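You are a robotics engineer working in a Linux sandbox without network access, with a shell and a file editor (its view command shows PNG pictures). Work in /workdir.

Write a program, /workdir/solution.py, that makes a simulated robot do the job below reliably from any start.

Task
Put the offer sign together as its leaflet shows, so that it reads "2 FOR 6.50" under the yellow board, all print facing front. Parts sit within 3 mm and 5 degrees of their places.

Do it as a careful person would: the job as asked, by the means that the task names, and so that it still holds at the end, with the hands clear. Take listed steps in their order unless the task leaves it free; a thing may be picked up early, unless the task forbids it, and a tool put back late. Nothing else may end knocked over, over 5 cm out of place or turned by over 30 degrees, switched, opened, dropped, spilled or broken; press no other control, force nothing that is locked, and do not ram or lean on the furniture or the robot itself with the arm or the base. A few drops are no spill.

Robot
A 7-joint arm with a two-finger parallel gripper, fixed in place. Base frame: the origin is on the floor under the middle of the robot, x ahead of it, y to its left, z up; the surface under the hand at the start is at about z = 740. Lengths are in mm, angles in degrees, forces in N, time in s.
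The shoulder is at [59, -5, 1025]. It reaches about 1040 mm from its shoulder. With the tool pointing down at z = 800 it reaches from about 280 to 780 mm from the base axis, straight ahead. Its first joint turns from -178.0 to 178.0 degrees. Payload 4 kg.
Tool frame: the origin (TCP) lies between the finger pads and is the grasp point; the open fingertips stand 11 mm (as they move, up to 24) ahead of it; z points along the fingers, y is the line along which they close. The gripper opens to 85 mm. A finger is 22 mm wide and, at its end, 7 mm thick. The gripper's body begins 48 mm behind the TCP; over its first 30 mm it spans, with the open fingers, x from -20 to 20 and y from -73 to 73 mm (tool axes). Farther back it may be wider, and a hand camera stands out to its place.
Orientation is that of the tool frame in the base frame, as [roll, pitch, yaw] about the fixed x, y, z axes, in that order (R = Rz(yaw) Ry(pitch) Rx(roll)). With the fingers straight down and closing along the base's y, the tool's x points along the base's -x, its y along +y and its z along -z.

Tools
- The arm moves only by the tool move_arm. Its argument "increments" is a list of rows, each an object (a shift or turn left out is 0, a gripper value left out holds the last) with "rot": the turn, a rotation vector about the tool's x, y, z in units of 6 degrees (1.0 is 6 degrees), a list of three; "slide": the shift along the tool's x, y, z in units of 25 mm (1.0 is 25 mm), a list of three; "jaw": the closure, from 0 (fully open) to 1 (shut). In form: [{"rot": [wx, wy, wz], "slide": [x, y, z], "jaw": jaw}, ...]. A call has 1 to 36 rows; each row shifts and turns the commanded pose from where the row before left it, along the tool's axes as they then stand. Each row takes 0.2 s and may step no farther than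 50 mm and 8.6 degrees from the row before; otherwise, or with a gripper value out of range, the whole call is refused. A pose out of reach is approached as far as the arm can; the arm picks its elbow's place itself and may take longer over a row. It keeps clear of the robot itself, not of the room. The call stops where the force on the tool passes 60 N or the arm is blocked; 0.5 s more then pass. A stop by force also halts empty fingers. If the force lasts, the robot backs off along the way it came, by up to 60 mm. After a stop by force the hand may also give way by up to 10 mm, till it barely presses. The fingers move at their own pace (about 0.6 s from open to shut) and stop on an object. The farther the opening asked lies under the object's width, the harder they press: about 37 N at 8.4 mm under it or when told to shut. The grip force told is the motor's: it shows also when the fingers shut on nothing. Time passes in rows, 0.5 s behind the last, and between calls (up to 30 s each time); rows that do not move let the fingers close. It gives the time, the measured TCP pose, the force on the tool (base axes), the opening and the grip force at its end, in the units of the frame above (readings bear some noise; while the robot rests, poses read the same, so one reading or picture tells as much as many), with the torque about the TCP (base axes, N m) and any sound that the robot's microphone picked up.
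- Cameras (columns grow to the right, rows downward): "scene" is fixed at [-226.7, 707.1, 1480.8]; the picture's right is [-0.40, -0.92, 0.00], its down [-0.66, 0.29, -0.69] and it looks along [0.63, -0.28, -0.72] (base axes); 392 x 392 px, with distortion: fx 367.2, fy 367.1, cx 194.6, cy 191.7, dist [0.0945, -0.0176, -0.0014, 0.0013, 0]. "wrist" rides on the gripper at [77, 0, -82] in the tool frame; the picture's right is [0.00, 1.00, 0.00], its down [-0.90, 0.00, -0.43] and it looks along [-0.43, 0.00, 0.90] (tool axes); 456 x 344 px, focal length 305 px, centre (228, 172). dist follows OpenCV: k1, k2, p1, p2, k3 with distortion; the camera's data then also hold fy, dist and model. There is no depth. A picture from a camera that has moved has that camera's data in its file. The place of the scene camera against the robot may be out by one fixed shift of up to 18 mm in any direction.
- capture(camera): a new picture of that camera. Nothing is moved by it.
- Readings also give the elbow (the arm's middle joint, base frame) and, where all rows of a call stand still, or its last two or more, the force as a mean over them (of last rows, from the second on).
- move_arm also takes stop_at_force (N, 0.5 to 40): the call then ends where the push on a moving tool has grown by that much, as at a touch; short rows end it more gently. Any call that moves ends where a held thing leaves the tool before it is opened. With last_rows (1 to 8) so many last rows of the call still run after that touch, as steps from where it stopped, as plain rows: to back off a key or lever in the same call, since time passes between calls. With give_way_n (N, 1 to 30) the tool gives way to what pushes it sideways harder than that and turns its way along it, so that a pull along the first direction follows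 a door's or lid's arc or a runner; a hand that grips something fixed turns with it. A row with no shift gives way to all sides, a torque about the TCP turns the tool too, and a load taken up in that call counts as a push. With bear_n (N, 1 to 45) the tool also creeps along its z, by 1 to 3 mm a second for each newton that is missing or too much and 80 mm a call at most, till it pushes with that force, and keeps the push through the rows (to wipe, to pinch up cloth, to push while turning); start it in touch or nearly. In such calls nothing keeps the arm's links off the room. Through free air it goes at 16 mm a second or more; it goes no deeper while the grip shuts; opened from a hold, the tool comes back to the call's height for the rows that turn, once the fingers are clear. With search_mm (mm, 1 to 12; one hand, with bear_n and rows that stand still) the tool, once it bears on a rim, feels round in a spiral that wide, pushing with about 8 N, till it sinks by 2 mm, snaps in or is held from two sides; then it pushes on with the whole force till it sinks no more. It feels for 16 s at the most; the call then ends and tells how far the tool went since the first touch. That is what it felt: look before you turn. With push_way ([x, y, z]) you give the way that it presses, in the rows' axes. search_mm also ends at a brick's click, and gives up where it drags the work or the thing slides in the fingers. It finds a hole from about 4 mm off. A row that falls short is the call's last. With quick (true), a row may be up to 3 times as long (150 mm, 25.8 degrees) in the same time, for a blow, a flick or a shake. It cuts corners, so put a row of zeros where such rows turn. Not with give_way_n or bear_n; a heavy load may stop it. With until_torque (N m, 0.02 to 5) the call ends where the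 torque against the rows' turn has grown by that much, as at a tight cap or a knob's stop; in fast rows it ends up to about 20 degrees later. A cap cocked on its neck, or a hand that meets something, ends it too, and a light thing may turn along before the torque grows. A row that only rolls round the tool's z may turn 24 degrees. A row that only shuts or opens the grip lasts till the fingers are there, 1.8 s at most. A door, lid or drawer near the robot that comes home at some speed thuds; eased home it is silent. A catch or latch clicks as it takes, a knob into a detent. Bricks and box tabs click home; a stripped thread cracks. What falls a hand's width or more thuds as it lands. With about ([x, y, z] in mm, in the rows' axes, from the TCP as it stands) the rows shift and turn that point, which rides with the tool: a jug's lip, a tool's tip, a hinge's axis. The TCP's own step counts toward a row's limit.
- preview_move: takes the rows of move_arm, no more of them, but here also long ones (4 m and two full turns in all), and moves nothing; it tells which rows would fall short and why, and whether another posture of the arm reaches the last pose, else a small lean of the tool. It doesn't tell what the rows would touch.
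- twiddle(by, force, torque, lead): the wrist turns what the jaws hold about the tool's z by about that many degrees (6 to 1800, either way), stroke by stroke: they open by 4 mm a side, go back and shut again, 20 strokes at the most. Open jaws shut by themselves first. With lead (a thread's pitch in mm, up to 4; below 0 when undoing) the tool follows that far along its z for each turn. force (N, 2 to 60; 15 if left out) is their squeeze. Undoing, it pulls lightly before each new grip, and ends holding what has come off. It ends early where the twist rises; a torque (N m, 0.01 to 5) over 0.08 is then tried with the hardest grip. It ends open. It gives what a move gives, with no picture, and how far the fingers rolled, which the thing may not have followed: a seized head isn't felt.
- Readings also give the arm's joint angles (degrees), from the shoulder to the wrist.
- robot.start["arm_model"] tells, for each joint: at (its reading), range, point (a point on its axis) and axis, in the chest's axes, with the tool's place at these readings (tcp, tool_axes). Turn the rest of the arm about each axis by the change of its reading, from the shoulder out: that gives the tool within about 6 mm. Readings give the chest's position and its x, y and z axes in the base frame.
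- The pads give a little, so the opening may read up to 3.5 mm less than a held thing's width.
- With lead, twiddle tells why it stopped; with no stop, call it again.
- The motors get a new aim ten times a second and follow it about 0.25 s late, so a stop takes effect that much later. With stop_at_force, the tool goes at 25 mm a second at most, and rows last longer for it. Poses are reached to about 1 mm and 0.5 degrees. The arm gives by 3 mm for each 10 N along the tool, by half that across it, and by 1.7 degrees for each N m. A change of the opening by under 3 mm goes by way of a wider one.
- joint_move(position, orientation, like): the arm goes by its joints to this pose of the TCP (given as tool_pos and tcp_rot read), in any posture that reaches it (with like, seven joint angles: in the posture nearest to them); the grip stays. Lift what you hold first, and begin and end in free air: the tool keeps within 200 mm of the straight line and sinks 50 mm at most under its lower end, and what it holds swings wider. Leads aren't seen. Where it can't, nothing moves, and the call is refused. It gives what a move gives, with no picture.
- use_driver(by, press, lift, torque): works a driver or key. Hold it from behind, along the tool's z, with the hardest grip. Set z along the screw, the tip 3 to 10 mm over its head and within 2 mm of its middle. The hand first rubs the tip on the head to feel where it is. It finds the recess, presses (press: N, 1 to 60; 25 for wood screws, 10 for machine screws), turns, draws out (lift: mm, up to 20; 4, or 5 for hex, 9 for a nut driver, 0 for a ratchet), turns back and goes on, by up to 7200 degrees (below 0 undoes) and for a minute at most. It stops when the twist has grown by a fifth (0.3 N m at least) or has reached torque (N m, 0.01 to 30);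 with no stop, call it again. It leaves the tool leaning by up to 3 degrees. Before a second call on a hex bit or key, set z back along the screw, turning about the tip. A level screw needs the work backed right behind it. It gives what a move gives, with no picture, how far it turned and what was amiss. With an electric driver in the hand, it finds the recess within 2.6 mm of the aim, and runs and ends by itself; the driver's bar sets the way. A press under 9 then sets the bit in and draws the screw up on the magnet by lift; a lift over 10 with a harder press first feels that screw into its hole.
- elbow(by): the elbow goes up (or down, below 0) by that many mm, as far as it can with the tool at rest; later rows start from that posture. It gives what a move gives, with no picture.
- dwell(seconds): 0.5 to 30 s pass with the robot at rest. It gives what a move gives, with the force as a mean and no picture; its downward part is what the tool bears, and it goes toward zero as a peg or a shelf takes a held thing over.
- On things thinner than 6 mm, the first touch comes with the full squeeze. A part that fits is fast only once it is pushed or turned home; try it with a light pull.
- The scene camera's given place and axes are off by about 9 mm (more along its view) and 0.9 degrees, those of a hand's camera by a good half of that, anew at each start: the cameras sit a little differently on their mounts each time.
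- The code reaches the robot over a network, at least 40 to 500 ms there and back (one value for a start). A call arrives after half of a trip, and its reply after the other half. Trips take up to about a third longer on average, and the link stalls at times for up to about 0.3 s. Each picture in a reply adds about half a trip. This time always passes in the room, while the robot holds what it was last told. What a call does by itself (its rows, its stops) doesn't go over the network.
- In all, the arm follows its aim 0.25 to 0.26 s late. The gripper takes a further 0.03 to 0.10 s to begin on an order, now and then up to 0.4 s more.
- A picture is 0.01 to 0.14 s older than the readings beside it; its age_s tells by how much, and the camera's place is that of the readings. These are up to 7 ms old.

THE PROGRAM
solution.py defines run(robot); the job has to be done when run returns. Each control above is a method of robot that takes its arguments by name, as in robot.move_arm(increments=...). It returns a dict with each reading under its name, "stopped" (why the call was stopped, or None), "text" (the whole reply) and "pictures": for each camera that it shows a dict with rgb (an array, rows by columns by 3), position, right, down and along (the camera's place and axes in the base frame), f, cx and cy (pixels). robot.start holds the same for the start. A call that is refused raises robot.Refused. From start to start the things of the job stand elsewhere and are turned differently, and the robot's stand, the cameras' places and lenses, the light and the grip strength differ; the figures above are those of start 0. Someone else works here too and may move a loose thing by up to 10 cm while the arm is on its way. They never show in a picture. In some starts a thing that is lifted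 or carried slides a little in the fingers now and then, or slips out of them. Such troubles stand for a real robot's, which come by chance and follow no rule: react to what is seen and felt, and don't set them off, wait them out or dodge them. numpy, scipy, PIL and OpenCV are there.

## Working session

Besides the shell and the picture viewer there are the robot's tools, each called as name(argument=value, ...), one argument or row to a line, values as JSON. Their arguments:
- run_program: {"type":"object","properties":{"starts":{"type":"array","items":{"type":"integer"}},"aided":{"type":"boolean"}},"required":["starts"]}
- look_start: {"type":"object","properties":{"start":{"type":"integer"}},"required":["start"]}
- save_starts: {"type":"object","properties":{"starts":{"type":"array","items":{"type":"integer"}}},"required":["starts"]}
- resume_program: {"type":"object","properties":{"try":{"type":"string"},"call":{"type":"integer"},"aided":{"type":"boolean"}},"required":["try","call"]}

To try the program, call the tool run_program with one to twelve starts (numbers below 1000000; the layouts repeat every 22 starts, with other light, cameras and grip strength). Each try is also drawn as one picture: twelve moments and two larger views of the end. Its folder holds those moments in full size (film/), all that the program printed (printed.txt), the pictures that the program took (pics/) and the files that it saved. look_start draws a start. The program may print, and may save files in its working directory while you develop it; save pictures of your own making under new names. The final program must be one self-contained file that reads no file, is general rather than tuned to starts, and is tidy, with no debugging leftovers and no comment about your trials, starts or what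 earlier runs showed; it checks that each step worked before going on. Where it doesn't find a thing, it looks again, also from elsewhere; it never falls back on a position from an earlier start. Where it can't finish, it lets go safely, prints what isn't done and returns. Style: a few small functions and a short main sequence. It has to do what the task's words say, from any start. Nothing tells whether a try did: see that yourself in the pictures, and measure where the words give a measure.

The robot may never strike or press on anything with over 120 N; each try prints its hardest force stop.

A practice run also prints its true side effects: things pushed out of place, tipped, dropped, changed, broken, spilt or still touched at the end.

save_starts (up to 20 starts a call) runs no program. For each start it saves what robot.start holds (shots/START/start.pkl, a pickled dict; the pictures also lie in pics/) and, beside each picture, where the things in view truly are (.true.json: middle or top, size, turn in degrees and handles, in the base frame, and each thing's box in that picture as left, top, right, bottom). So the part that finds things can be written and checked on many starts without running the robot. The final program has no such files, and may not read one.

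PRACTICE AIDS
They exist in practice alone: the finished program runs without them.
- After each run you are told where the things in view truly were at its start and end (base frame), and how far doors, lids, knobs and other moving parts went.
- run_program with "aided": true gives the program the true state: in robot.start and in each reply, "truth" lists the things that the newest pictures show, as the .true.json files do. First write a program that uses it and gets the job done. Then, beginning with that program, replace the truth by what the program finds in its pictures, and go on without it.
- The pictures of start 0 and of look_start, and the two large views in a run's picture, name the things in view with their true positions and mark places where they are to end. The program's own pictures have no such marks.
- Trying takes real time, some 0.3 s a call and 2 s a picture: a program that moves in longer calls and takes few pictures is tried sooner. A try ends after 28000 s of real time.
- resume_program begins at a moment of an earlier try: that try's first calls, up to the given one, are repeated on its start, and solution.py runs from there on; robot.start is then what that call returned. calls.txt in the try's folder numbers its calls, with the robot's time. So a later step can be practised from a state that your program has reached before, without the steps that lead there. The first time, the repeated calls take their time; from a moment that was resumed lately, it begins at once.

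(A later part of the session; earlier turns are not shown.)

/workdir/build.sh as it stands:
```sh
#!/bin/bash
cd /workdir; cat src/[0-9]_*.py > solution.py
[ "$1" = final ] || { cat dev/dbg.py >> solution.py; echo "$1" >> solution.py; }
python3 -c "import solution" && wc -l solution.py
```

run_program(
  starts=[700,701,702,703,704,705,706,707,708,709,710],
)

```text
start 700: the program ran to its end; ended at 1025 s after 392 calls; force stops 0; side effects: none; picture: runs/053_start700/film.png
truly, at the start (base frame, mm): sign foot middle [298.0, 526.0, 771.0], turned -46.0 degrees; figure two block middle [348.0, 331.0, 765.0], turned 12.0 degrees; word block middle [190.0, 358.0, 765.0], turned -111.0 degrees; figure six block middle [235.0, 427.0, 765.0], turned 139.0 degrees; figure five block middle [-2.0, 569.0, 765.0], turned -125.0 degrees; figure zero block middle [330.0, 740.0, 765.0], turned -148.0 degrees; end piece middle [210.0, 699.0, 765.0], turned 5.0 degrees; grooved post middle [532.0, 480.0, 798.0], turned -159.0 degrees; grooved post middle [551.0, 432.0, 798.0], turned -159.0 degrees; offer board middle [372.0, 584.0, 785.0], turned -45.0 degrees; figure three block middle [447.0, 316.0, 765.0], turned -40.0 degrees; figure eight block middle [122.0, 465.0, 765.0], turned -50.0 degrees; post holder middle [541.0, 456.0, 755.0], turned -69.0 degrees; card holder middle [371.0, 583.0, 751.0], turned -45.0 degrees; pen carton middle [523.0, 134.0, 749.0], turned 44.0 degrees
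truly, at the end (base frame, mm): sign foot middle [298.0, 526.0, 771.0], turned -46.0 degrees; figure two block middle [237.0, 589.0, 777.0], turned -45.0 degrees; word block middle [269.0, 556.0, 777.0], turned -46.0 degrees; figure six block middle [305.0, 519.0, 777.0], turned -46.0 degrees; figure five block middle [332.0, 490.0, 777.0], turned -47.0 degrees; figure zero block middle [356.0, 465.0, 777.0], turned -46.0 degrees; end piece middle [378.0, 442.0, 777.0], turned -46.0 degrees; grooved post middle [381.0, 439.0, 824.0], turned 134.0 degrees; grooved post middle [215.0, 611.0, 824.0], turned -46.0 degrees; offer board middle [298.0, 526.0, 853.0], turned -46.0 degrees; card holder middle [373.0, 585.0, 751.0], turned -45.0 degrees; figure eight block middle [122.0, 465.0, 765.0], turned -50.0 degrees; sign leaflet middle [521.0, 757.0, 873.0], turned -43.0 degrees
truly, parts that move: brown mailer left wall top turns from 90 (shut) to 0 (open) degrees: 0 at the start, 0 to 0 on the way, 0 at the end; brown mailer left outer wall turns from 90 (shut) to 0 (open) degrees: -0 at the start, -0 to -0 on the way, -0 at the end; brown mailer left inner wall turns from 90 (shut) to 0 (open) degrees: 0 at the start, 0 to 0 on the way, 0 at the end; brown mailer left back ear turns from 90 (shut) to 0 (open) degrees: 0 at the start, 0 to 0 on the way, 0 at the end; brown mailer left front ear turns from 90 (shut) to 0 (open) degrees: -0 at the start, -0 to -0 on the way, -0 at the end; brown mailer left lid wing turns from 90 (shut) to 0 (open) degrees: 0 at the start, 0 to 0 on the way, 0 at the end
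Setback: the arm stopped on its way (stopped in row 9: the held thing left the tool; the commanded pose is now the measured one).

start 701: the program ran to its end; ended at 1085 s after 372 calls; force stops 0; side effects: none; picture: runs/053_start701/film.png
truly, at the start (base frame, mm): sign foot middle [353.0, 455.0, 771.0], turned -46.0 degrees; figure two block middle [261.0, 294.0, 765.0], turned -52.0 degrees; word block middle [396.0, 191.0, 765.0], turned -40.0 degrees; figure six block middle [316.0, 340.0, 765.0], turned -171.0 degrees; figure five block middle [163.0, 514.0, 765.0], turned 82.0 degrees; figure zero block middle [101.0, 564.0, 765.0], turned -54.0 degrees; end piece middle [235.0, 712.0, 765.0], turned -129.0 degrees; grooved post middle [556.0, 365.0, 798.0], turned -100.0 degrees; grooved post middle [607.0, 356.0, 798.0], turned -100.0 degrees; offer board middle [421.0, 526.0, 785.0], turned -42.0 degrees; figure three block middle [483.0, 281.0, 765.0], turned -40.0 degrees; pen carton middle [559.0, 99.0, 749.0], turned 44.0 degrees; post holder middle [582.0, 361.0, 755.0], turned -10.0 degrees; index tab carton middle [672.0, 205.0, 749.0], turned 49.0 degrees; brown mailer left inner wall middle [654.0, 47.0, 741.0], turned to 0.0 degrees (shut 90.0, open 0.0); brown mailer left wall top middle [677.0, 23.0, 741.0], turned to 0.0 degrees (shut 90.0, open 0.0)
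truly, at the end (base frame, mm): sign foot middle [318.0, 522.0, 771.0], turned -43.0 degrees; figure two block middle [253.0, 582.0, 777.0], turned -43.0 degrees; word block middle [287.0, 551.0, 777.0], turned -43.0 degrees; figure six block middle [325.0, 515.0, 777.0], turned -43.0 degrees; figure five block middle [353.0, 489.0, 777.0], turned -43.0 degrees; figure zero block middle [379.0, 465.0, 777.0], turned -43.0 degrees; end piece middle [401.0, 444.0, 777.0], turned -43.0 degrees; grooved post middle [405.0, 441.0, 824.0], turned 137.0 degrees; grooved post middle [231.0, 603.0, 824.0], turned -43.0 degrees; offer board middle [318.0, 522.0, 853.0], turned -43.0 degrees; sign leaflet middle [562.0, 630.0, 873.0], turned -41.0 degrees; card holder middle [420.0, 525.0, 751.0], turned -42.0 degrees
truly, parts that move: brown mailer left inner wall turns from 90 (shut) to 0 (open) degrees: 0 at the start, 0 to 0 on the way, 0 at the end; brown mailer left wall top turns from 90 (shut) to 0 (open) degrees: 0 at the start, 0 to 0 on the way, 0 at the end; brown mailer left front ear turns from 90 (shut) to 0 (open) degrees: -0 at the start, -0 to -0 on the way, -0 at the end; brown mailer left outer wall turns from 90 (shut) to 0 (open) degrees: -0 at the start, -0 to -0 on the way, -0 at the end; brown mailer front wall turns from 90 (shut) to 0 (open) degrees: 0 at the start, 0 to 0 on the way, 0 at the end; brown mailer left back ear turns from 90 (shut) to 0 (open) degrees: 0 at the start, 0 to 0 on the way, 0 at the end
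Setback: the foot is not where it was.

start 702: the program ran to its end; ended at 963 s after 370 calls; force stops 0; side effects: none; picture: runs/053_start702/film.png
truly, at the start (base frame, mm): sign foot middle [280.0, 463.0, 771.0], turned -44.0 degrees; figure two block middle [174.0, 308.0, 765.0], turned 161.0 degrees; word block middle [383.0, 113.0, 765.0], turned -10.0 degrees; figure six block middle [590.0, 425.0, 765.0], turned 118.0 degrees; figure five block middle [60.0, 504.0, 765.0], turned -135.0 degrees; figure zero block middle [126.0, 656.0, 765.0], turned 27.0 degrees; end piece middle [261.0, 366.0, 765.0], turned -166.0 degrees; grooved post middle [462.0, 313.0, 798.0], turned -107.0 degrees; grooved post middle [512.0, 298.0, 798.0], turned -107.0 degrees; offer board middle [390.0, 488.0, 785.0], turned -52.0 degrees; figure eight block middle [122.0, 394.0, 765.0], turned -50.0 degrees; card holder middle [389.0, 488.0, 751.0], turned -52.0 degrees; figure three block middle [447.0, 246.0, 765.0], turned -40.0 degrees; post holder middle [487.0, 306.0, 755.0], turned -17.0 degrees; sign leaflet middle [442.0, 690.0, 873.0], turned -51.0 degrees
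truly, at the end (base frame, mm): sign foot middle [280.0, 463.0, 771.0], turned -44.0 degrees; figure two block middle [217.0, 524.0, 777.0], turned -44.0 degrees; word block middle [250.0, 492.0, 777.0], turned -44.0 degrees; figure six block middle [287.0, 456.0, 777.0], turned -45.0 degrees; figure five block middle [315.0, 428.0, 777.0], turned -45.0 degrees; figure zero block middle [340.0, 404.0, 777.0], turned -44.0 degrees; end piece middle [362.0, 382.0, 777.0], turned -44.0 degrees; grooved post middle [365.0, 379.0, 824.0], turned 136.0 degrees; grooved post middle [195.0, 546.0, 824.0], turned -44.0 degrees; offer board middle [280.0, 462.0, 853.0], turned -44.0 degrees; sign leaflet middle [442.0, 690.0, 873.0], turned -51.0 degrees; card holder middle [388.0, 487.0, 751.0], turned -52.0 degrees
truly, parts that move: brown mailer left outer wall turns from 90 (shut) to 0 (open) degrees: -0 at the start, -0 to -0 on the way, -0 at the end; brown mailer left front ear turns from 90 (shut) to 0 (open) degrees: -0 at the start, -0 to -0 on the way, -0 at the end; brown mailer left inner wall turns from 90 (shut) to 0 (open) degrees: 0 at the start, 0 to 0 on the way, 0 at the end; brown mailer left back ear turns from 90 (shut) to 0 (open) degrees: 0 at the start, 0 to 0 on the way, 0 at the end; brown mailer front wall turns from 90 (shut) to 0 (open) degrees: 0 at the start, 0 to 0 on the way, 0 at the end; brown mailer left wall top turns from 90 (shut) to 0 (open) degrees: 0 at the start, 0 to 0 on the way, 0 at the end

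start 703: the program ran to its end; ended at 1177 s after 449 calls; force stops 0; side effects: none; picture: runs/053_start703/film.png
truly, at the start (base frame, mm): sign foot middle [336.0, 561.0, 771.0], turned -42.0 degrees; figure two block middle [272.0, 402.0, 765.0], turned -123.0 degrees; word block middle [60.0, 603.0, 765.0], turned -102.0 degrees; figure six block middle [241.0, 482.0, 765.0], turned 123.0 degrees; figure five block middle [239.0, 765.0, 765.0], turned 132.0 degrees; figure zero block middle [95.0, 678.0, 765.0], turned -180.0 degrees; end piece middle [150.0, 598.0, 765.0], turned 115.0 degrees; grooved post middle [487.0, 426.0, 798.0], turned -128.0 degrees; grooved post middle [528.0, 394.0, 798.0], turned -128.0 degrees; offer board middle [410.0, 643.0, 785.0], turned -48.0 degrees; figure eight block middle [158.0, 500.0, 765.0], turned -50.0 degrees
truly, at the end (base frame, mm): sign foot middle [336.0, 561.0, 771.0], turned -42.0 degrees; figure two block middle [271.0, 621.0, 777.0], turned -42.0 degrees; word block middle [305.0, 590.0, 777.0], turned -42.0 degrees; figure six block middle [342.0, 556.0, 777.0], turned -42.0 degrees; figure five block middle [371.0, 530.0, 777.0], turned -42.0 degrees; figure zero block middle [397.0, 506.0, 777.0], turned -42.0 degrees; end piece middle [420.0, 486.0, 777.0], turned -42.0 degrees; grooved post middle [248.0, 642.0, 824.0], turned -42.0 degrees; grooved post middle [423.0, 482.0, 824.0], turned 138.0 degrees; offer board middle [336.0, 562.0, 853.0], turned -42.0 degrees; card holder middle [411.0, 644.0, 751.0], turned -49.0 degrees; figure eight block middle [158.0, 500.0, 765.0], turned -50.0 degrees; sign leaflet middle [515.0, 803.0, 873.0], turned -55.0 degrees
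truly, parts that move: brown mailer left inner wall turns from 90 (shut) to 0 (open) degrees: 0 at the start, 0 to 0 on the way, 0 at the end; brown mailer left wall top turns from 90 (shut) to 0 (open) degrees: 0 at the start, 0 to 0 on the way, 0 at the end; brown mailer left outer wall turns from 90 (shut) to 0 (open) degrees: -0 at the start, -0 to -0 on the way, -0 at the end; brown mailer left back ear turns from 90 (shut) to 0 (open) degrees: 0 at the start, 0 to 0 on the way, 0 at the end
Setback: the arm stopped on its way (stopped in row 18: the held thing left the tool; the commanded pose is now the measured one).
Setback: the end piece is not where it was.

start 704: the program ran to its end; ended at 986 s after 323 calls; force stops 0; side effects: none; picture: runs/053_start704/film.png
truly, at the start (base frame, mm): sign foot middle [332.0, 477.0, 771.0], turned -47.0 degrees; figure two block middle [219.0, 327.0, 765.0], turned -30.0 degrees; word block middle [214.0, 633.0, 765.0], turned 27.0 degrees; figure six block middle [576.0, 226.0, 765.0], turned -29.0 degrees; figure five block middle [445.0, 593.0, 765.0], turned 152.0 degrees; figure zero block middle [317.0, 328.0, 765.0], turned -178.0 degrees; end piece middle [99.0, 563.0, 765.0], turned -49.0 degrees; grooved post middle [556.0, 491.0, 798.0], turned -136.0 degrees; grooved post middle [592.0, 454.0, 798.0], turned -136.0 degrees; offer board middle [432.0, 512.0, 785.0], turned -44.0 degrees; figure three block middle [483.0, 281.0, 765.0], turned -40.0 degrees; pen carton middle [559.0, 99.0, 749.0], turned 44.0 degrees; post holder middle [574.0, 473.0, 755.0], turned -46.0 degrees; index tab carton middle [672.0, 205.0, 749.0], turned 49.0 degrees; card holder middle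 [432.0, 511.0, 751.0], turned -44.0 degrees; brown mailer left inner wall middle [654.0, 47.0, 741.0], turned to 0.0 degrees (shut 90.0, open 0.0)
truly, at the end (base frame, mm): sign foot middle [332.0, 477.0, 771.0], turned -47.0 degrees; figure two block middle [272.0, 541.0, 777.0], turned -47.0 degrees; word block middle [303.0, 507.0, 777.0], turned -47.0 degrees; figure six block middle [338.0, 470.0, 777.0], turned -47.0 degrees; figure five block middle [364.0, 441.0, 777.0], turned -47.0 degrees; figure zero block middle [388.0, 416.0, 777.0], turned -48.0 degrees; end piece middle [409.0, 393.0, 777.0], turned -47.0 degrees; grooved post middle [251.0, 564.0, 824.0], turned -48.0 degrees; grooved post middle [412.0, 389.0, 824.0], turned 133.0 degrees; offer board middle [331.0, 477.0, 853.0], turned -48.0 degrees; card holder middle [432.0, 512.0, 751.0], turned -44.0 degrees; sign leaflet middle [530.0, 745.0, 873.0], turned -48.0 degrees; figure eight block middle [158.0, 430.0, 765.0], turned -50.0 degrees; post holder middle [574.0, 473.0, 755.0], turned -47.0 degrees
truly, parts that move: brown mailer left inner wall turns from 90 (shut) to 0 (open) degrees: 0 at the start, 0 to 0 on the way, 0 at the end; brown mailer left wall top turns from 90 (shut) to 0 (open) degrees: 0 at the start, 0 to 0 on the way, 0 at the end; brown mailer left outer wall turns from 90 (shut) to 0 (open) degrees: -0 at the start, -0 to -0 on the way, -0 at the end; brown mailer left back ear turns from 90 (shut) to 0 (open) degrees: 0 at the start, 0 to 0 on the way, 0 at the end; brown mailer left lid wing turns from 90 (shut) to 0 (open) degrees: 0 at the start, 0 to 0 on the way, 0 at the end

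start 705: the program ran to its end; ended at 948 s after 369 calls; force stops 0; side effects: none; picture: runs/053_start705/film.png
truly, at the start (base frame, mm): sign foot middle [279.0, 497.0, 771.0], turned -30.0 degrees; figure two block middle [456.0, 389.0, 765.0], turned 61.0 degrees; word block middle [248.0, 285.0, 765.0], turned 150.0 degrees; figure six block middle [604.0, 385.0, 765.0], turned 32.0 degrees; figure five block middle [219.0, 404.0, 765.0], turned -42.0 degrees; figure zero block middle [45.0, 484.0, 765.0], turned 92.0 degrees; end piece middle [37.0, 679.0, 765.0], turned -172.0 degrees; grooved post middle [497.0, 466.0, 798.0], turned -137.0 degrees; grooved post middle [532.0, 428.0, 798.0], turned -137.0 degrees; offer board middle [374.0, 630.0, 785.0], turned -41.0 degrees; figure three block middle [447.0, 316.0, 765.0], turned -40.0 degrees; post holder middle [514.0, 447.0, 755.0], turned -47.0 degrees; pen carton middle [523.0, 134.0, 749.0], turned 44.0 degrees; index tab carton middle [636.0, 240.0, 749.0], turned 49.0 degrees; brown mailer left inner wall middle [618.0, 82.0, 741.0], turned to 0.0 degrees (shut 90.0, open 0.0); brown mailer left wall top middle [642.0, 59.0, 741.0], turned to 0.0 degrees (shut 90.0, open 0.0)
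truly, at the end (base frame, mm): sign foot middle [279.0, 497.0, 771.0], turned -30.0 degrees; figure two block middle [203.0, 542.0, 777.0], turned -30.0 degrees; word block middle [243.0, 519.0, 777.0], turned -30.0 degrees; figure six block middle [287.0, 493.0, 777.0], turned -30.0 degrees; figure five block middle [320.0, 474.0, 777.0], turned -30.0 degrees; figure zero block middle [350.0, 456.0, 777.0], turned -30.0 degrees; end piece middle [377.0, 441.0, 777.0], turned -30.0 degrees; grooved post middle [381.0, 438.0, 824.0], turned 150.0 degrees; grooved post middle [177.0, 558.0, 824.0], turned -30.0 degrees; offer board middle [280.0, 498.0, 853.0], turned -30.0 degrees; card holder middle [374.0, 630.0, 751.0], turned -41.0 degrees; figure eight block middle [122.0, 465.0, 765.0], turned -50.0 degrees; sign leaflet middle [581.0, 696.0, 873.0], turned -40.0 degrees
truly, parts that move: brown mailer left inner wall turns from 90 (shut) to 0 (open) degrees: 0 at the start, 0 to 0 on the way, 0 at the end; brown mailer left wall top turns from 90 (shut) to 0 (open) degrees: 0 at the start, 0 to 0 on the way, 0 at the end; brown mailer left outer wall turns from 90 (shut) to 0 (open) degrees: -0 at the start, -0 to -0 on the way, -0 at the end; brown mailer left back ear turns from 90 (shut) to 0 (open) degrees: 0 at the start, 0 to 0 on the way, 0 at the end; brown mailer left lid wing turns from 90 (shut) to 0 (open) degrees: 0 at the start, 0 to 0 on the way, 0 at the end; brown mailer left front ear turns from 90 (shut) to 0 (open) degrees: -0 at the start, -0 to -0 on the way, -0 at the end

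start 706: the program ran to its end; ended at 921 s after 352 calls; force stops 0; side effects: none; picture: runs/053_start706/film.png
truly, at the start (base frame, mm): sign foot middle [249.0, 487.0, 771.0], turned 119.0 degrees; figure two block middle [386.0, 269.0, 765.0], turned 19.0 degrees; word block middle [134.0, 645.0, 765.0], turned 171.0 degrees; figure six block middle [578.0, 360.0, 765.0], turned 79.0 degrees; figure five block middle [78.0, 585.0, 765.0], turned 94.0 degrees; figure zero block middle [-15.0, 565.0, 765.0], turned 130.0 degrees; end piece middle [153.0, 720.0, 765.0], turned -10.0 degrees; grooved post middle [478.0, 454.0, 798.0], turned -150.0 degrees; grooved post middle [504.0, 409.0, 798.0], turned -150.0 degrees; offer board middle [348.0, 610.0, 785.0], turned -39.0 degrees; figure eight block middle [122.0, 465.0, 765.0], turned -50.0 degrees
truly, at the end (base frame, mm): sign foot middle [249.0, 487.0, 771.0], turned 119.0 degrees; figure two block middle [292.0, 411.0, 777.0], turned 119.0 degrees; word block middle [269.0, 451.0, 777.0], turned 119.0 degrees; figure six block middle [245.0, 496.0, 777.0], turned 119.0 degrees; figure five block middle [226.0, 530.0, 777.0], turned 119.0 degrees; figure zero block middle [209.0, 560.0, 777.0], turned 119.0 degrees; end piece middle [194.0, 587.0, 777.0], turned 119.0 degrees; grooved post middle [307.0, 383.0, 824.0], turned 119.0 degrees; grooved post middle [192.0, 592.0, 824.0], turned -61.0 degrees; offer board middle [249.0, 488.0, 853.0], turned 119.0 degrees; card holder middle [348.0, 611.0, 751.0], turned -39.0 degrees; sign leaflet middle [511.0, 680.0, 873.0], turned -46.0 degrees; figure eight block middle [122.0, 465.0, 765.0], turned -50.0 degrees
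truly, parts that move: brown mailer left inner wall turns from 90 (shut) to 0 (open) degrees: 0 at the start, 0 to 0 on the way, 0 at the end; brown mailer left wall top turns from 90 (shut) to 0 (open) degrees: 0 at the start, 0 to 0 on the way, 0 at the end; brown mailer left back ear turns from 90 (shut) to 0 (open) degrees: 0 at the start, 0 to 0 on the way, 0 at the end

start 707: the program ran to its end; ended at 915 s after 367 calls; force stops 0; side effects: none; picture: runs/053_start707/film.png
truly, at the start (base frame, mm): sign foot middle [425.0, 430.0, 771.0], turned -47.0 degrees; figure two block middle [192.0, 613.0, 765.0], turned -27.0 degrees; word block middle [275.0, 682.0, 765.0], turned -108.0 degrees; figure six block middle [463.0, 262.0, 765.0], turned -119.0 degrees; figure five block middle [276.0, 552.0, 765.0], turned -135.0 degrees; figure zero block middle [202.0, 534.0, 765.0], turned 67.0 degrees; end piece middle [393.0, 654.0, 765.0], turned -136.0 degrees; grooved post middle [649.0, 400.0, 798.0], turned -133.0 degrees; grooved post middle [687.0, 364.0, 798.0], turned -133.0 degrees; offer board middle [491.0, 530.0, 785.0], turned -66.0 degrees; pen carton middle [665.0, 134.0, 749.0], turned 44.0 degrees; figure three block middle [589.0, 316.0, 765.0], turned -40.0 degrees
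truly, at the end (base frame, mm): sign foot middle [425.0, 430.0, 771.0], turned -47.0 degrees; figure two block middle [364.0, 495.0, 777.0], turned -47.0 degrees; word block middle [396.0, 461.0, 777.0], turned -47.0 degrees; figure six block middle [431.0, 424.0, 777.0], turned -47.0 degrees; figure five block middle [457.0, 395.0, 777.0], turned -48.0 degrees; figure zero block middle [481.0, 370.0, 777.0], turned -47.0 degrees; end piece middle [502.0, 347.0, 777.0], turned -47.0 degrees; grooved post middle [343.0, 517.0, 824.0], turned -47.0 degrees; grooved post middle [505.0, 344.0, 824.0], turned 133.0 degrees; offer board middle [425.0, 430.0, 853.0], turned -47.0 degrees; card holder middle [492.0, 530.0, 751.0], turned -65.0 degrees; figure eight block middle [264.0, 465.0, 765.0], turned -50.0 degrees; figure three block middle [589.0, 316.0, 765.0], turned -40.0 degrees
truly, parts that move: brown mailer left front ear turns from 90 (shut) to 0 (open) degrees: -0 at the start, -0 to -0 on the way, -0 at the end; brown mailer front wall turns from 90 (shut) to 0 (open) degrees: 0 at the start, 0 to 0 on the way, 0 at the end; brown mailer left wall top turns from 90 (shut) to 0 (open) degrees: 0 at the start, 0 to 0 on the way, 0 at the end; brown mailer left outer wall turns from 90 (shut) to 0 (open) degrees: -0 at the start, -0 to -0 on the way, -0 at the end; brown mailer left inner wall turns from 90 (shut) to 0 (open) degrees: 0 at the start, 0 to 0 on the way, 0 at the end

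start 708: the program ran to its end; ended at 944 s after 367 calls; force stops 0; side effects: none; picture: runs/053_start708/film.png
truly, at the start (base frame, mm): sign foot middle [310.0, 491.0, 771.0], turned -59.0 degrees; figure two block middle [252.0, 347.0, 765.0], turned -96.0 degrees; word block middle [209.0, 424.0, 765.0], turned -125.0 degrees; figure six block middle [625.0, 497.0, 765.0], turned -46.0 degrees; figure five block middle [132.0, 615.0, 765.0], turned 126.0 degrees; figure zero block middle [197.0, 806.0, 765.0], turned 159.0 degrees; end piece middle [178.0, 704.0, 765.0], turned 109.0 degrees; grooved post middle [533.0, 401.0, 798.0], turned -104.0 degrees; grooved post middle [583.0, 389.0, 798.0], turned -104.0 degrees; offer board middle [404.0, 600.0, 785.0], turned -54.0 degrees; figure three block middle [483.0, 352.0, 765.0], turned -40.0 degrees; figure eight block middle [158.0, 500.0, 765.0], turned -50.0 degrees; post holder middle [558.0, 395.0, 755.0], turned -14.0 degrees; card holder middle [403.0, 599.0, 751.0], turned -54.0 degrees; pen carton middle [559.0, 170.0, 749.0], turned 44.0 degrees; index tab carton middle [672.0, 276.0, 749.0], turned 49.0 degrees
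truly, at the end (base frame, mm): sign foot middle [310.0, 491.0, 771.0], turned -59.0 degrees; figure two block middle [264.0, 566.0, 777.0], turned -59.0 degrees; word block middle [288.0, 527.0, 777.0], turned -59.0 degrees; figure six block middle [314.0, 483.0, 777.0], turned -59.0 degrees; figure five block middle [334.0, 450.0, 777.0], turned -59.0 degrees; figure zero block middle [352.0, 421.0, 777.0], turned -59.0 degrees; end piece middle [368.0, 394.0, 777.0], turned -59.0 degrees; grooved post middle [248.0, 592.0, 824.0], turned -59.0 degrees; grooved post middle [371.0, 390.0, 824.0], turned 121.0 degrees; offer board middle [309.0, 491.0, 853.0], turned -59.0 degrees; card holder middle [403.0, 599.0, 751.0], turned -54.0 degrees; figure eight block middle [158.0, 500.0, 765.0], turned -50.0 degrees
truly, parts that move: brown mailer left front ear turns from 90 (shut) to 0 (open) degrees: -0 at the start, -0 to -0 on the way, -0 at the end; brown mailer left outer wall turns from 90 (shut) to 0 (open) degrees: -0 at the start, -0 to -0 on the way, -0 at the end; brown mailer left inner wall turns from 90 (shut) to 0 (open) degrees: 0 at the start, 0 to 0 on the way, 0 at the end; brown mailer front wall turns from 90 (shut) to 0 (open) degrees: 0 at the start, 0 to 0 on the way, 0 at the end; brown mailer left back ear turns from 90 (shut) to 0 (open) degrees: 0 at the start, 0 to 0 on the way, 0 at the end; brown mailer left wall top turns from 90 (shut) to 0 (open) degrees: 0 at the start, 0 to 0 on the way, 0 at the end; brown mailer left lid wing turns from 90 (shut) to 0 (open) degrees: 0 at the start, 0 to 0 on the way, 0 at the end
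Setback: the arm stopped on its way (stopped in row 17: the held thing left the tool; the commanded pose is now the measured one).

start 709: the program ran to its end; ended at 840 s after 325 calls; force stops 0; side effects: none; picture: runs/053_start709/film.png
truly, at the start (base frame, mm): sign foot middle [234.0, 532.0, 771.0], turned -29.0 degrees; figure two block middle [402.0, 420.0, 765.0], turned -77.0 degrees; word block middle [518.0, 294.0, 765.0], turned -131.0 degrees; figure six block middle [479.0, 204.0, 765.0], turned 119.0 degrees; figure five block middle [246.0, 355.0, 765.0], turned 58.0 degrees; figure zero block middle [239.0, 727.0, 765.0], turned -150.0 degrees; end piece middle [180.0, 433.0, 765.0], turned -81.0 degrees; grooved post middle [496.0, 458.0, 798.0], turned -117.0 degrees; grooved post middle [543.0, 435.0, 798.0], turned -117.0 degrees; offer board middle [375.0, 572.0, 785.0], turned -41.0 degrees; figure eight block middle [122.0, 465.0, 765.0], turned -50.0 degrees; figure three block middle [447.0, 316.0, 765.0], turned -40.0 degrees; card holder middle [375.0, 572.0, 751.0], turned -41.0 degrees; post holder middle [519.0, 447.0, 755.0], turned -27.0 degrees; pen carton middle [523.0, 134.0, 749.0], turned 44.0 degrees
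truly, at the end (base frame, mm): sign foot middle [234.0, 532.0, 771.0], turned -29.0 degrees; figure two block middle [156.0, 575.0, 777.0], turned -29.0 degrees; word block middle [197.0, 553.0, 777.0], turned -29.0 degrees; figure six block middle [241.0, 528.0, 777.0], turned -29.0 degrees; figure five block middle [276.0, 510.0, 777.0], turned -29.0 degrees; figure zero block middle [306.0, 493.0, 777.0], turned -28.0 degrees; end piece middle [334.0, 478.0, 777.0], turned -28.0 degrees; grooved post middle [338.0, 476.0, 824.0], turned 151.0 degrees; grooved post middle [130.0, 589.0, 824.0], turned -29.0 degrees; offer board middle [234.0, 532.0, 853.0], turned -29.0 degrees; figure eight block middle [122.0, 465.0, 765.0], turned -50.0 degrees; card holder middle [375.0, 572.0, 751.0], turned -41.0 degrees; sign leaflet middle [481.0, 764.0, 873.0], turned -33.0 degrees
truly, parts that move: brown mailer left inner wall turns from 90 (shut) to 0 (open) degrees: 0 at the start, 0 to 0 on the way, 0 at the end

start 710: the program ran to its end; ended at 997 s after 381 calls; force stops 0; side effects: none; picture: runs/053_start710/film.png
truly, at the start (base frame, mm): sign foot middle [309.0, 444.0, 771.0], turned 140.0 degrees; figure two block middle [374.0, 194.0, 765.0], turned 136.0 degrees; word block middle [299.0, 262.0, 765.0], turned 174.0 degrees; figure six block middle [501.0, 399.0, 765.0], turned 117.0 degrees; figure five block middle [169.0, 568.0, 765.0], turned -79.0 degrees; figure zero block middle [239.0, 788.0, 765.0], turned 67.0 degrees; end piece middle [216.0, 696.0, 765.0], turned 70.0 degrees; grooved post middle [583.0, 375.0, 798.0], turned -167.0 degrees; grooved post middle [595.0, 325.0, 798.0], turned -167.0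 degrees; offer board middle [436.0, 579.0, 785.0], turned -30.0 degrees; pen carton middle [559.0, 99.0, 749.0], turned 44.0 degrees; figure three block middle [482.0, 281.0, 765.0], turned -40.0 degrees; brown mailer left inner wall middle [654.0, 47.0, 741.0], turned to 0.0 degrees (shut 90.0, open 0.0); index tab carton middle [672.0, 205.0, 749.0], turned 49.0 degrees; brown mailer left wall top middle [677.0, 24.0, 741.0], turned to 0.0 degrees (shut 90.0, open 0.0); brown mailer left front ear middle [650.0, -66.0, 741.0], turned to -0.0 degrees (shut 90.0, open 0.0)
truly, at the end (base frame, mm): sign foot middle [309.0, 444.0, 771.0], turned 140.0 degrees; figure two block middle [376.0, 387.0, 777.0], turned 139.0 degrees; word block middle [341.0, 417.0, 777.0], turned 140.0 degrees; figure six block middle [302.0, 450.0, 777.0], turned 139.0 degrees; figure five block middle [272.0, 476.0, 777.0], turned 139.0 degrees; figure zero block middle [246.0, 498.0, 777.0], turned 139.0 degrees; end piece middle [223.0, 518.0, 777.0], turned 139.0 degrees; grooved post middle [220.0, 521.0, 824.0], turned -41.0 degrees; grooved post middle [400.0, 367.0, 824.0], turned 139.0 degrees; offer board middle [310.0, 444.0, 853.0], turned 139.0 degrees; card holder middle [437.0, 581.0, 751.0], turned -30.0 degrees; sign leaflet middle [531.0, 736.0, 873.0], turned -41.0 degrees; figure eight block middle [157.0, 430.0, 765.0], turned -50.0 degrees
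truly, parts that move: brown mailer left inner wall turns from 90 (shut) to 0 (open) degrees: 0 at the start, 0 to 0 on the way, 0 at the end; brown mailer left wall top turns from 90 (shut) to 0 (open) degrees: 0 at the start, 0 to 0 on the way, 0 at the end; brown mailer left front ear turns from 90 (shut) to 0 (open) degrees: -0 at the start, -0 to -0 on the way, -0 at the end; brown mailer left outer wall turns from 90 (shut) to 0 (open) degrees: -0 at the start, -0 to -0 on the way, -0 at the end; brown mailer left back ear turns from 90 (shut) to 0 (open) degrees: 0 at the start, 0 to 0 on the way, 0 at the end; brown mailer front wall turns from 90 (shut) to 0 (open) degrees: 0 at the start, 0 to 0 on the way, 0 at the end
Setback: the arm stopped on its way (stopped in row 16: the held thing left the tool; the commanded pose is now the measured one).
```

```bash
cd /workdir && cat dev/measure.py; python3 dev/measure.py <<'E'
700: 298 526 -46 237 589 -45 269 556 -46 305 519 -46 332 490 -47 356 465 -46 378 442 -46 381 439 134 215 611 -46 298 526 -46
701: 318 522 -43 253 582 -43 287 551 -43 325 515 -43 353 489 -43 379 465 -43 401 444 -43 405 441 137 231 603 -43 318 522 -43
702: 280 463 -44 217 524 -44 250 492 -44 287 456 -45 315 428 -45 340 404 -44 362 382 -44 365 379 136 195 546 -44 280 462 -44
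703: 336 561 -42 271 621 -42 305 590 -42 342 556 -42 371 530 -42 397 506 -42 420 486 -42 248 642 -42 423 482 138 336 562 -42
704: 332 477 -47 272 541 -47 303 507 -47 338 470 -47 364 441 -47 388 416 -48 409 393 -47 251 564 -48 412 389 133 331 477 -48
705: 279 497 -30 203 542 -30 243 519 -30 287 493 -30 320 474 -30 350 456 -30 377 441 -30 381 438 150 177 558 -30 280 498 -30
706: 249 487 119 292 411 119 269 451 119 245 496 119 226 530 119 209 560 119 194 587 119 307 383 119 192 592 -61 249 488 119
707: 425 430 -47 364 495 -47 396 461 -47 431 424 -47 457 395 -48 481 370 -47 502 347 -47 343 517 -47 505 344 133 425 430 -47
708: 310 491 -59 264 566 -59 288 527 -59 314 483 -59 334 450 -59 352 421 -59 368 394 -59 248 592 -59 371 390 121 309 491 -59
709: 234 532 -29 156 575 -29 197 553 -29 241 528 -29 276 510 -29 306 493 -28 334 478 -28 338 476 151 130 589 -29 234 532 -29
710: 309 444 140 376 387 139 341 417 140 302 450 139 272 476 139 246 498 139 223 518 139 220 521 -41 400 367 139 310 444 139
E
```

```text
import numpy as np, sys
X=[-88.2,-41.9,9.4,48.7,83.0,114.3,-118.9,118.9,0]
def check(name,s):
    v=np.array(s.split(),float).reshape(-1,3); f=v[0]; p=v[1:].copy()
    c,sn=np.cos(np.radians(f[2])),np.sin(np.radians(f[2]))
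    if (p[6,:2]-f[:2])@[c,sn]>0: p[[6,7]]=p[[7,6]]
    p[7,2]+=180
    d=np.linalg.norm(p[:,:2]-f[:2]-np.outer(X,[c,sn]),axis=1); a=abs((p[:,2]-f[2]+180)%360-180)
    print(name,'worst mm %.1f'%d.max(),'worst deg %.0f'%a.max(),d.round(1))
for l in sys.stdin:
    if l.strip(): check(*l.split(':'))
700 worst mm 1.9 worst deg 1 [0.5 0.2 0.5 1.  1.3 1.9 0.7 1.5 0. ]
701 worst mm 0.7 worst deg 0 [0.5 0.6 0.6 0.7 0.5 0.6 0.1 0.1 0. ]
702 worst mm 1.6 worst deg 1 [0.5 0.2 0.5 1.2 1.4 1.6 0.7 1.5 1. ]
703 worst mm 2.0 worst deg 0 [1.1 1.  1.6 2.  0.9 1.8 1.5 1.5 1. ]
704 worst mm 1.5 worst deg 1 [0.5 0.8 0.4 1.3 0.7 1.  0.1 1.5 1. ]
705 worst mm 1.8 worst deg 0 [1.  1.1 0.7 1.8 1.  1.5 1.8 1.1 1.4]
706 worst mm 1.2 worst deg 0 [1.2 0.7 1.  0.7 0.5 0.4 0.4 1.2 1. ]
707 worst mm 1.5 worst deg 1 [1.  0.6 1.  1.4 0.9 1.1 0.9 1.5 0. ]
708 worst mm 1.4 worst deg 0 [0.8 0.4 0.8 1.3 1.4 1.3 1.2 0.9 1. ]
709 worst mm 1.7 worst deg 1 [0.9 0.8 1.3 1.7 1.4 1.4 0.6 1.6 0. ]
710 worst mm 2.2 worst deg 1 [0.6 0.1 0.2 0.8 0.9 1.6 0.6 2.2 1. ]
```

View /workdir/runs/053_start701/film.png

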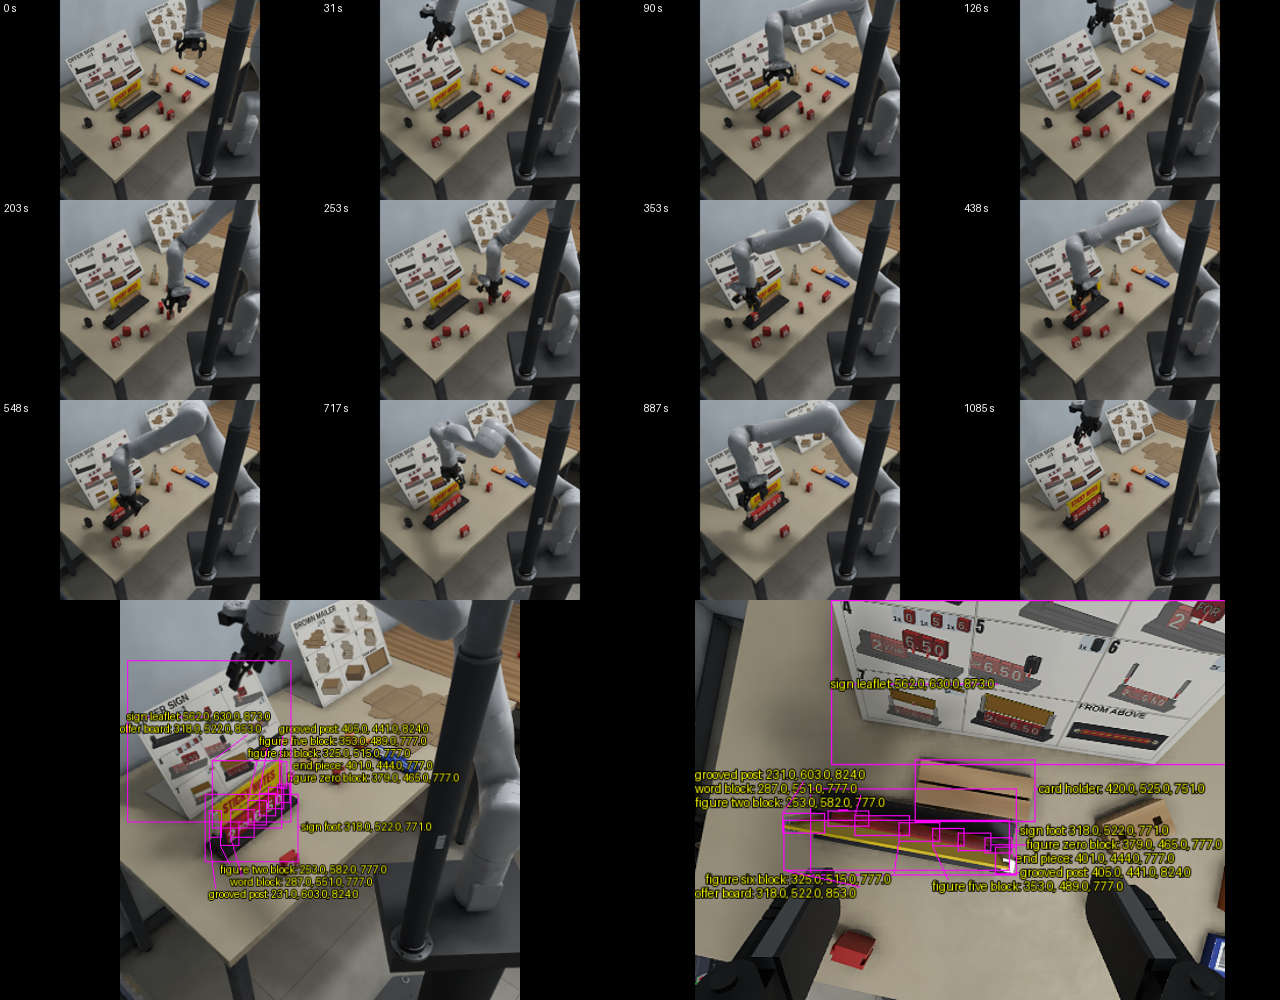

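View /workdir/runs/053_start710/film.png

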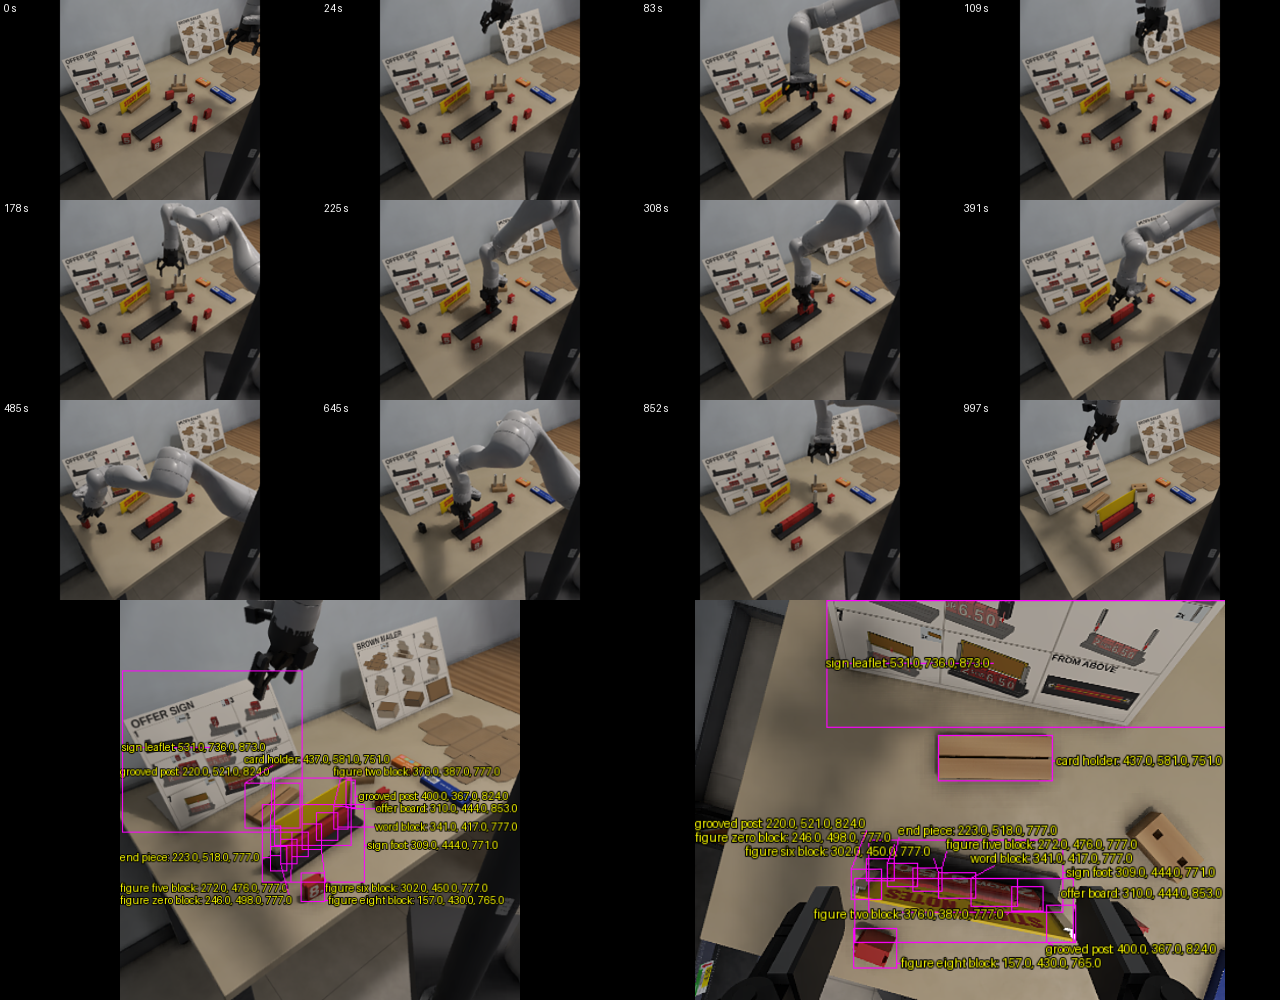

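```bash
cd /workdir && cp solution.py bak/solution_053_final.py && ./build.sh "_SETS=[['board']]" && tail -3 solution.py
```

```text
1709 solution.py
        if t.shape is BOARD and k in _DROPS: _DROPS.remove(k); _p('INJECTED', k); b.held[0].T = b.held[0].T @ pose((x, 0, 0))
_wrap(globals(), 'pick', _offset)
_SETS=[['board']]
```

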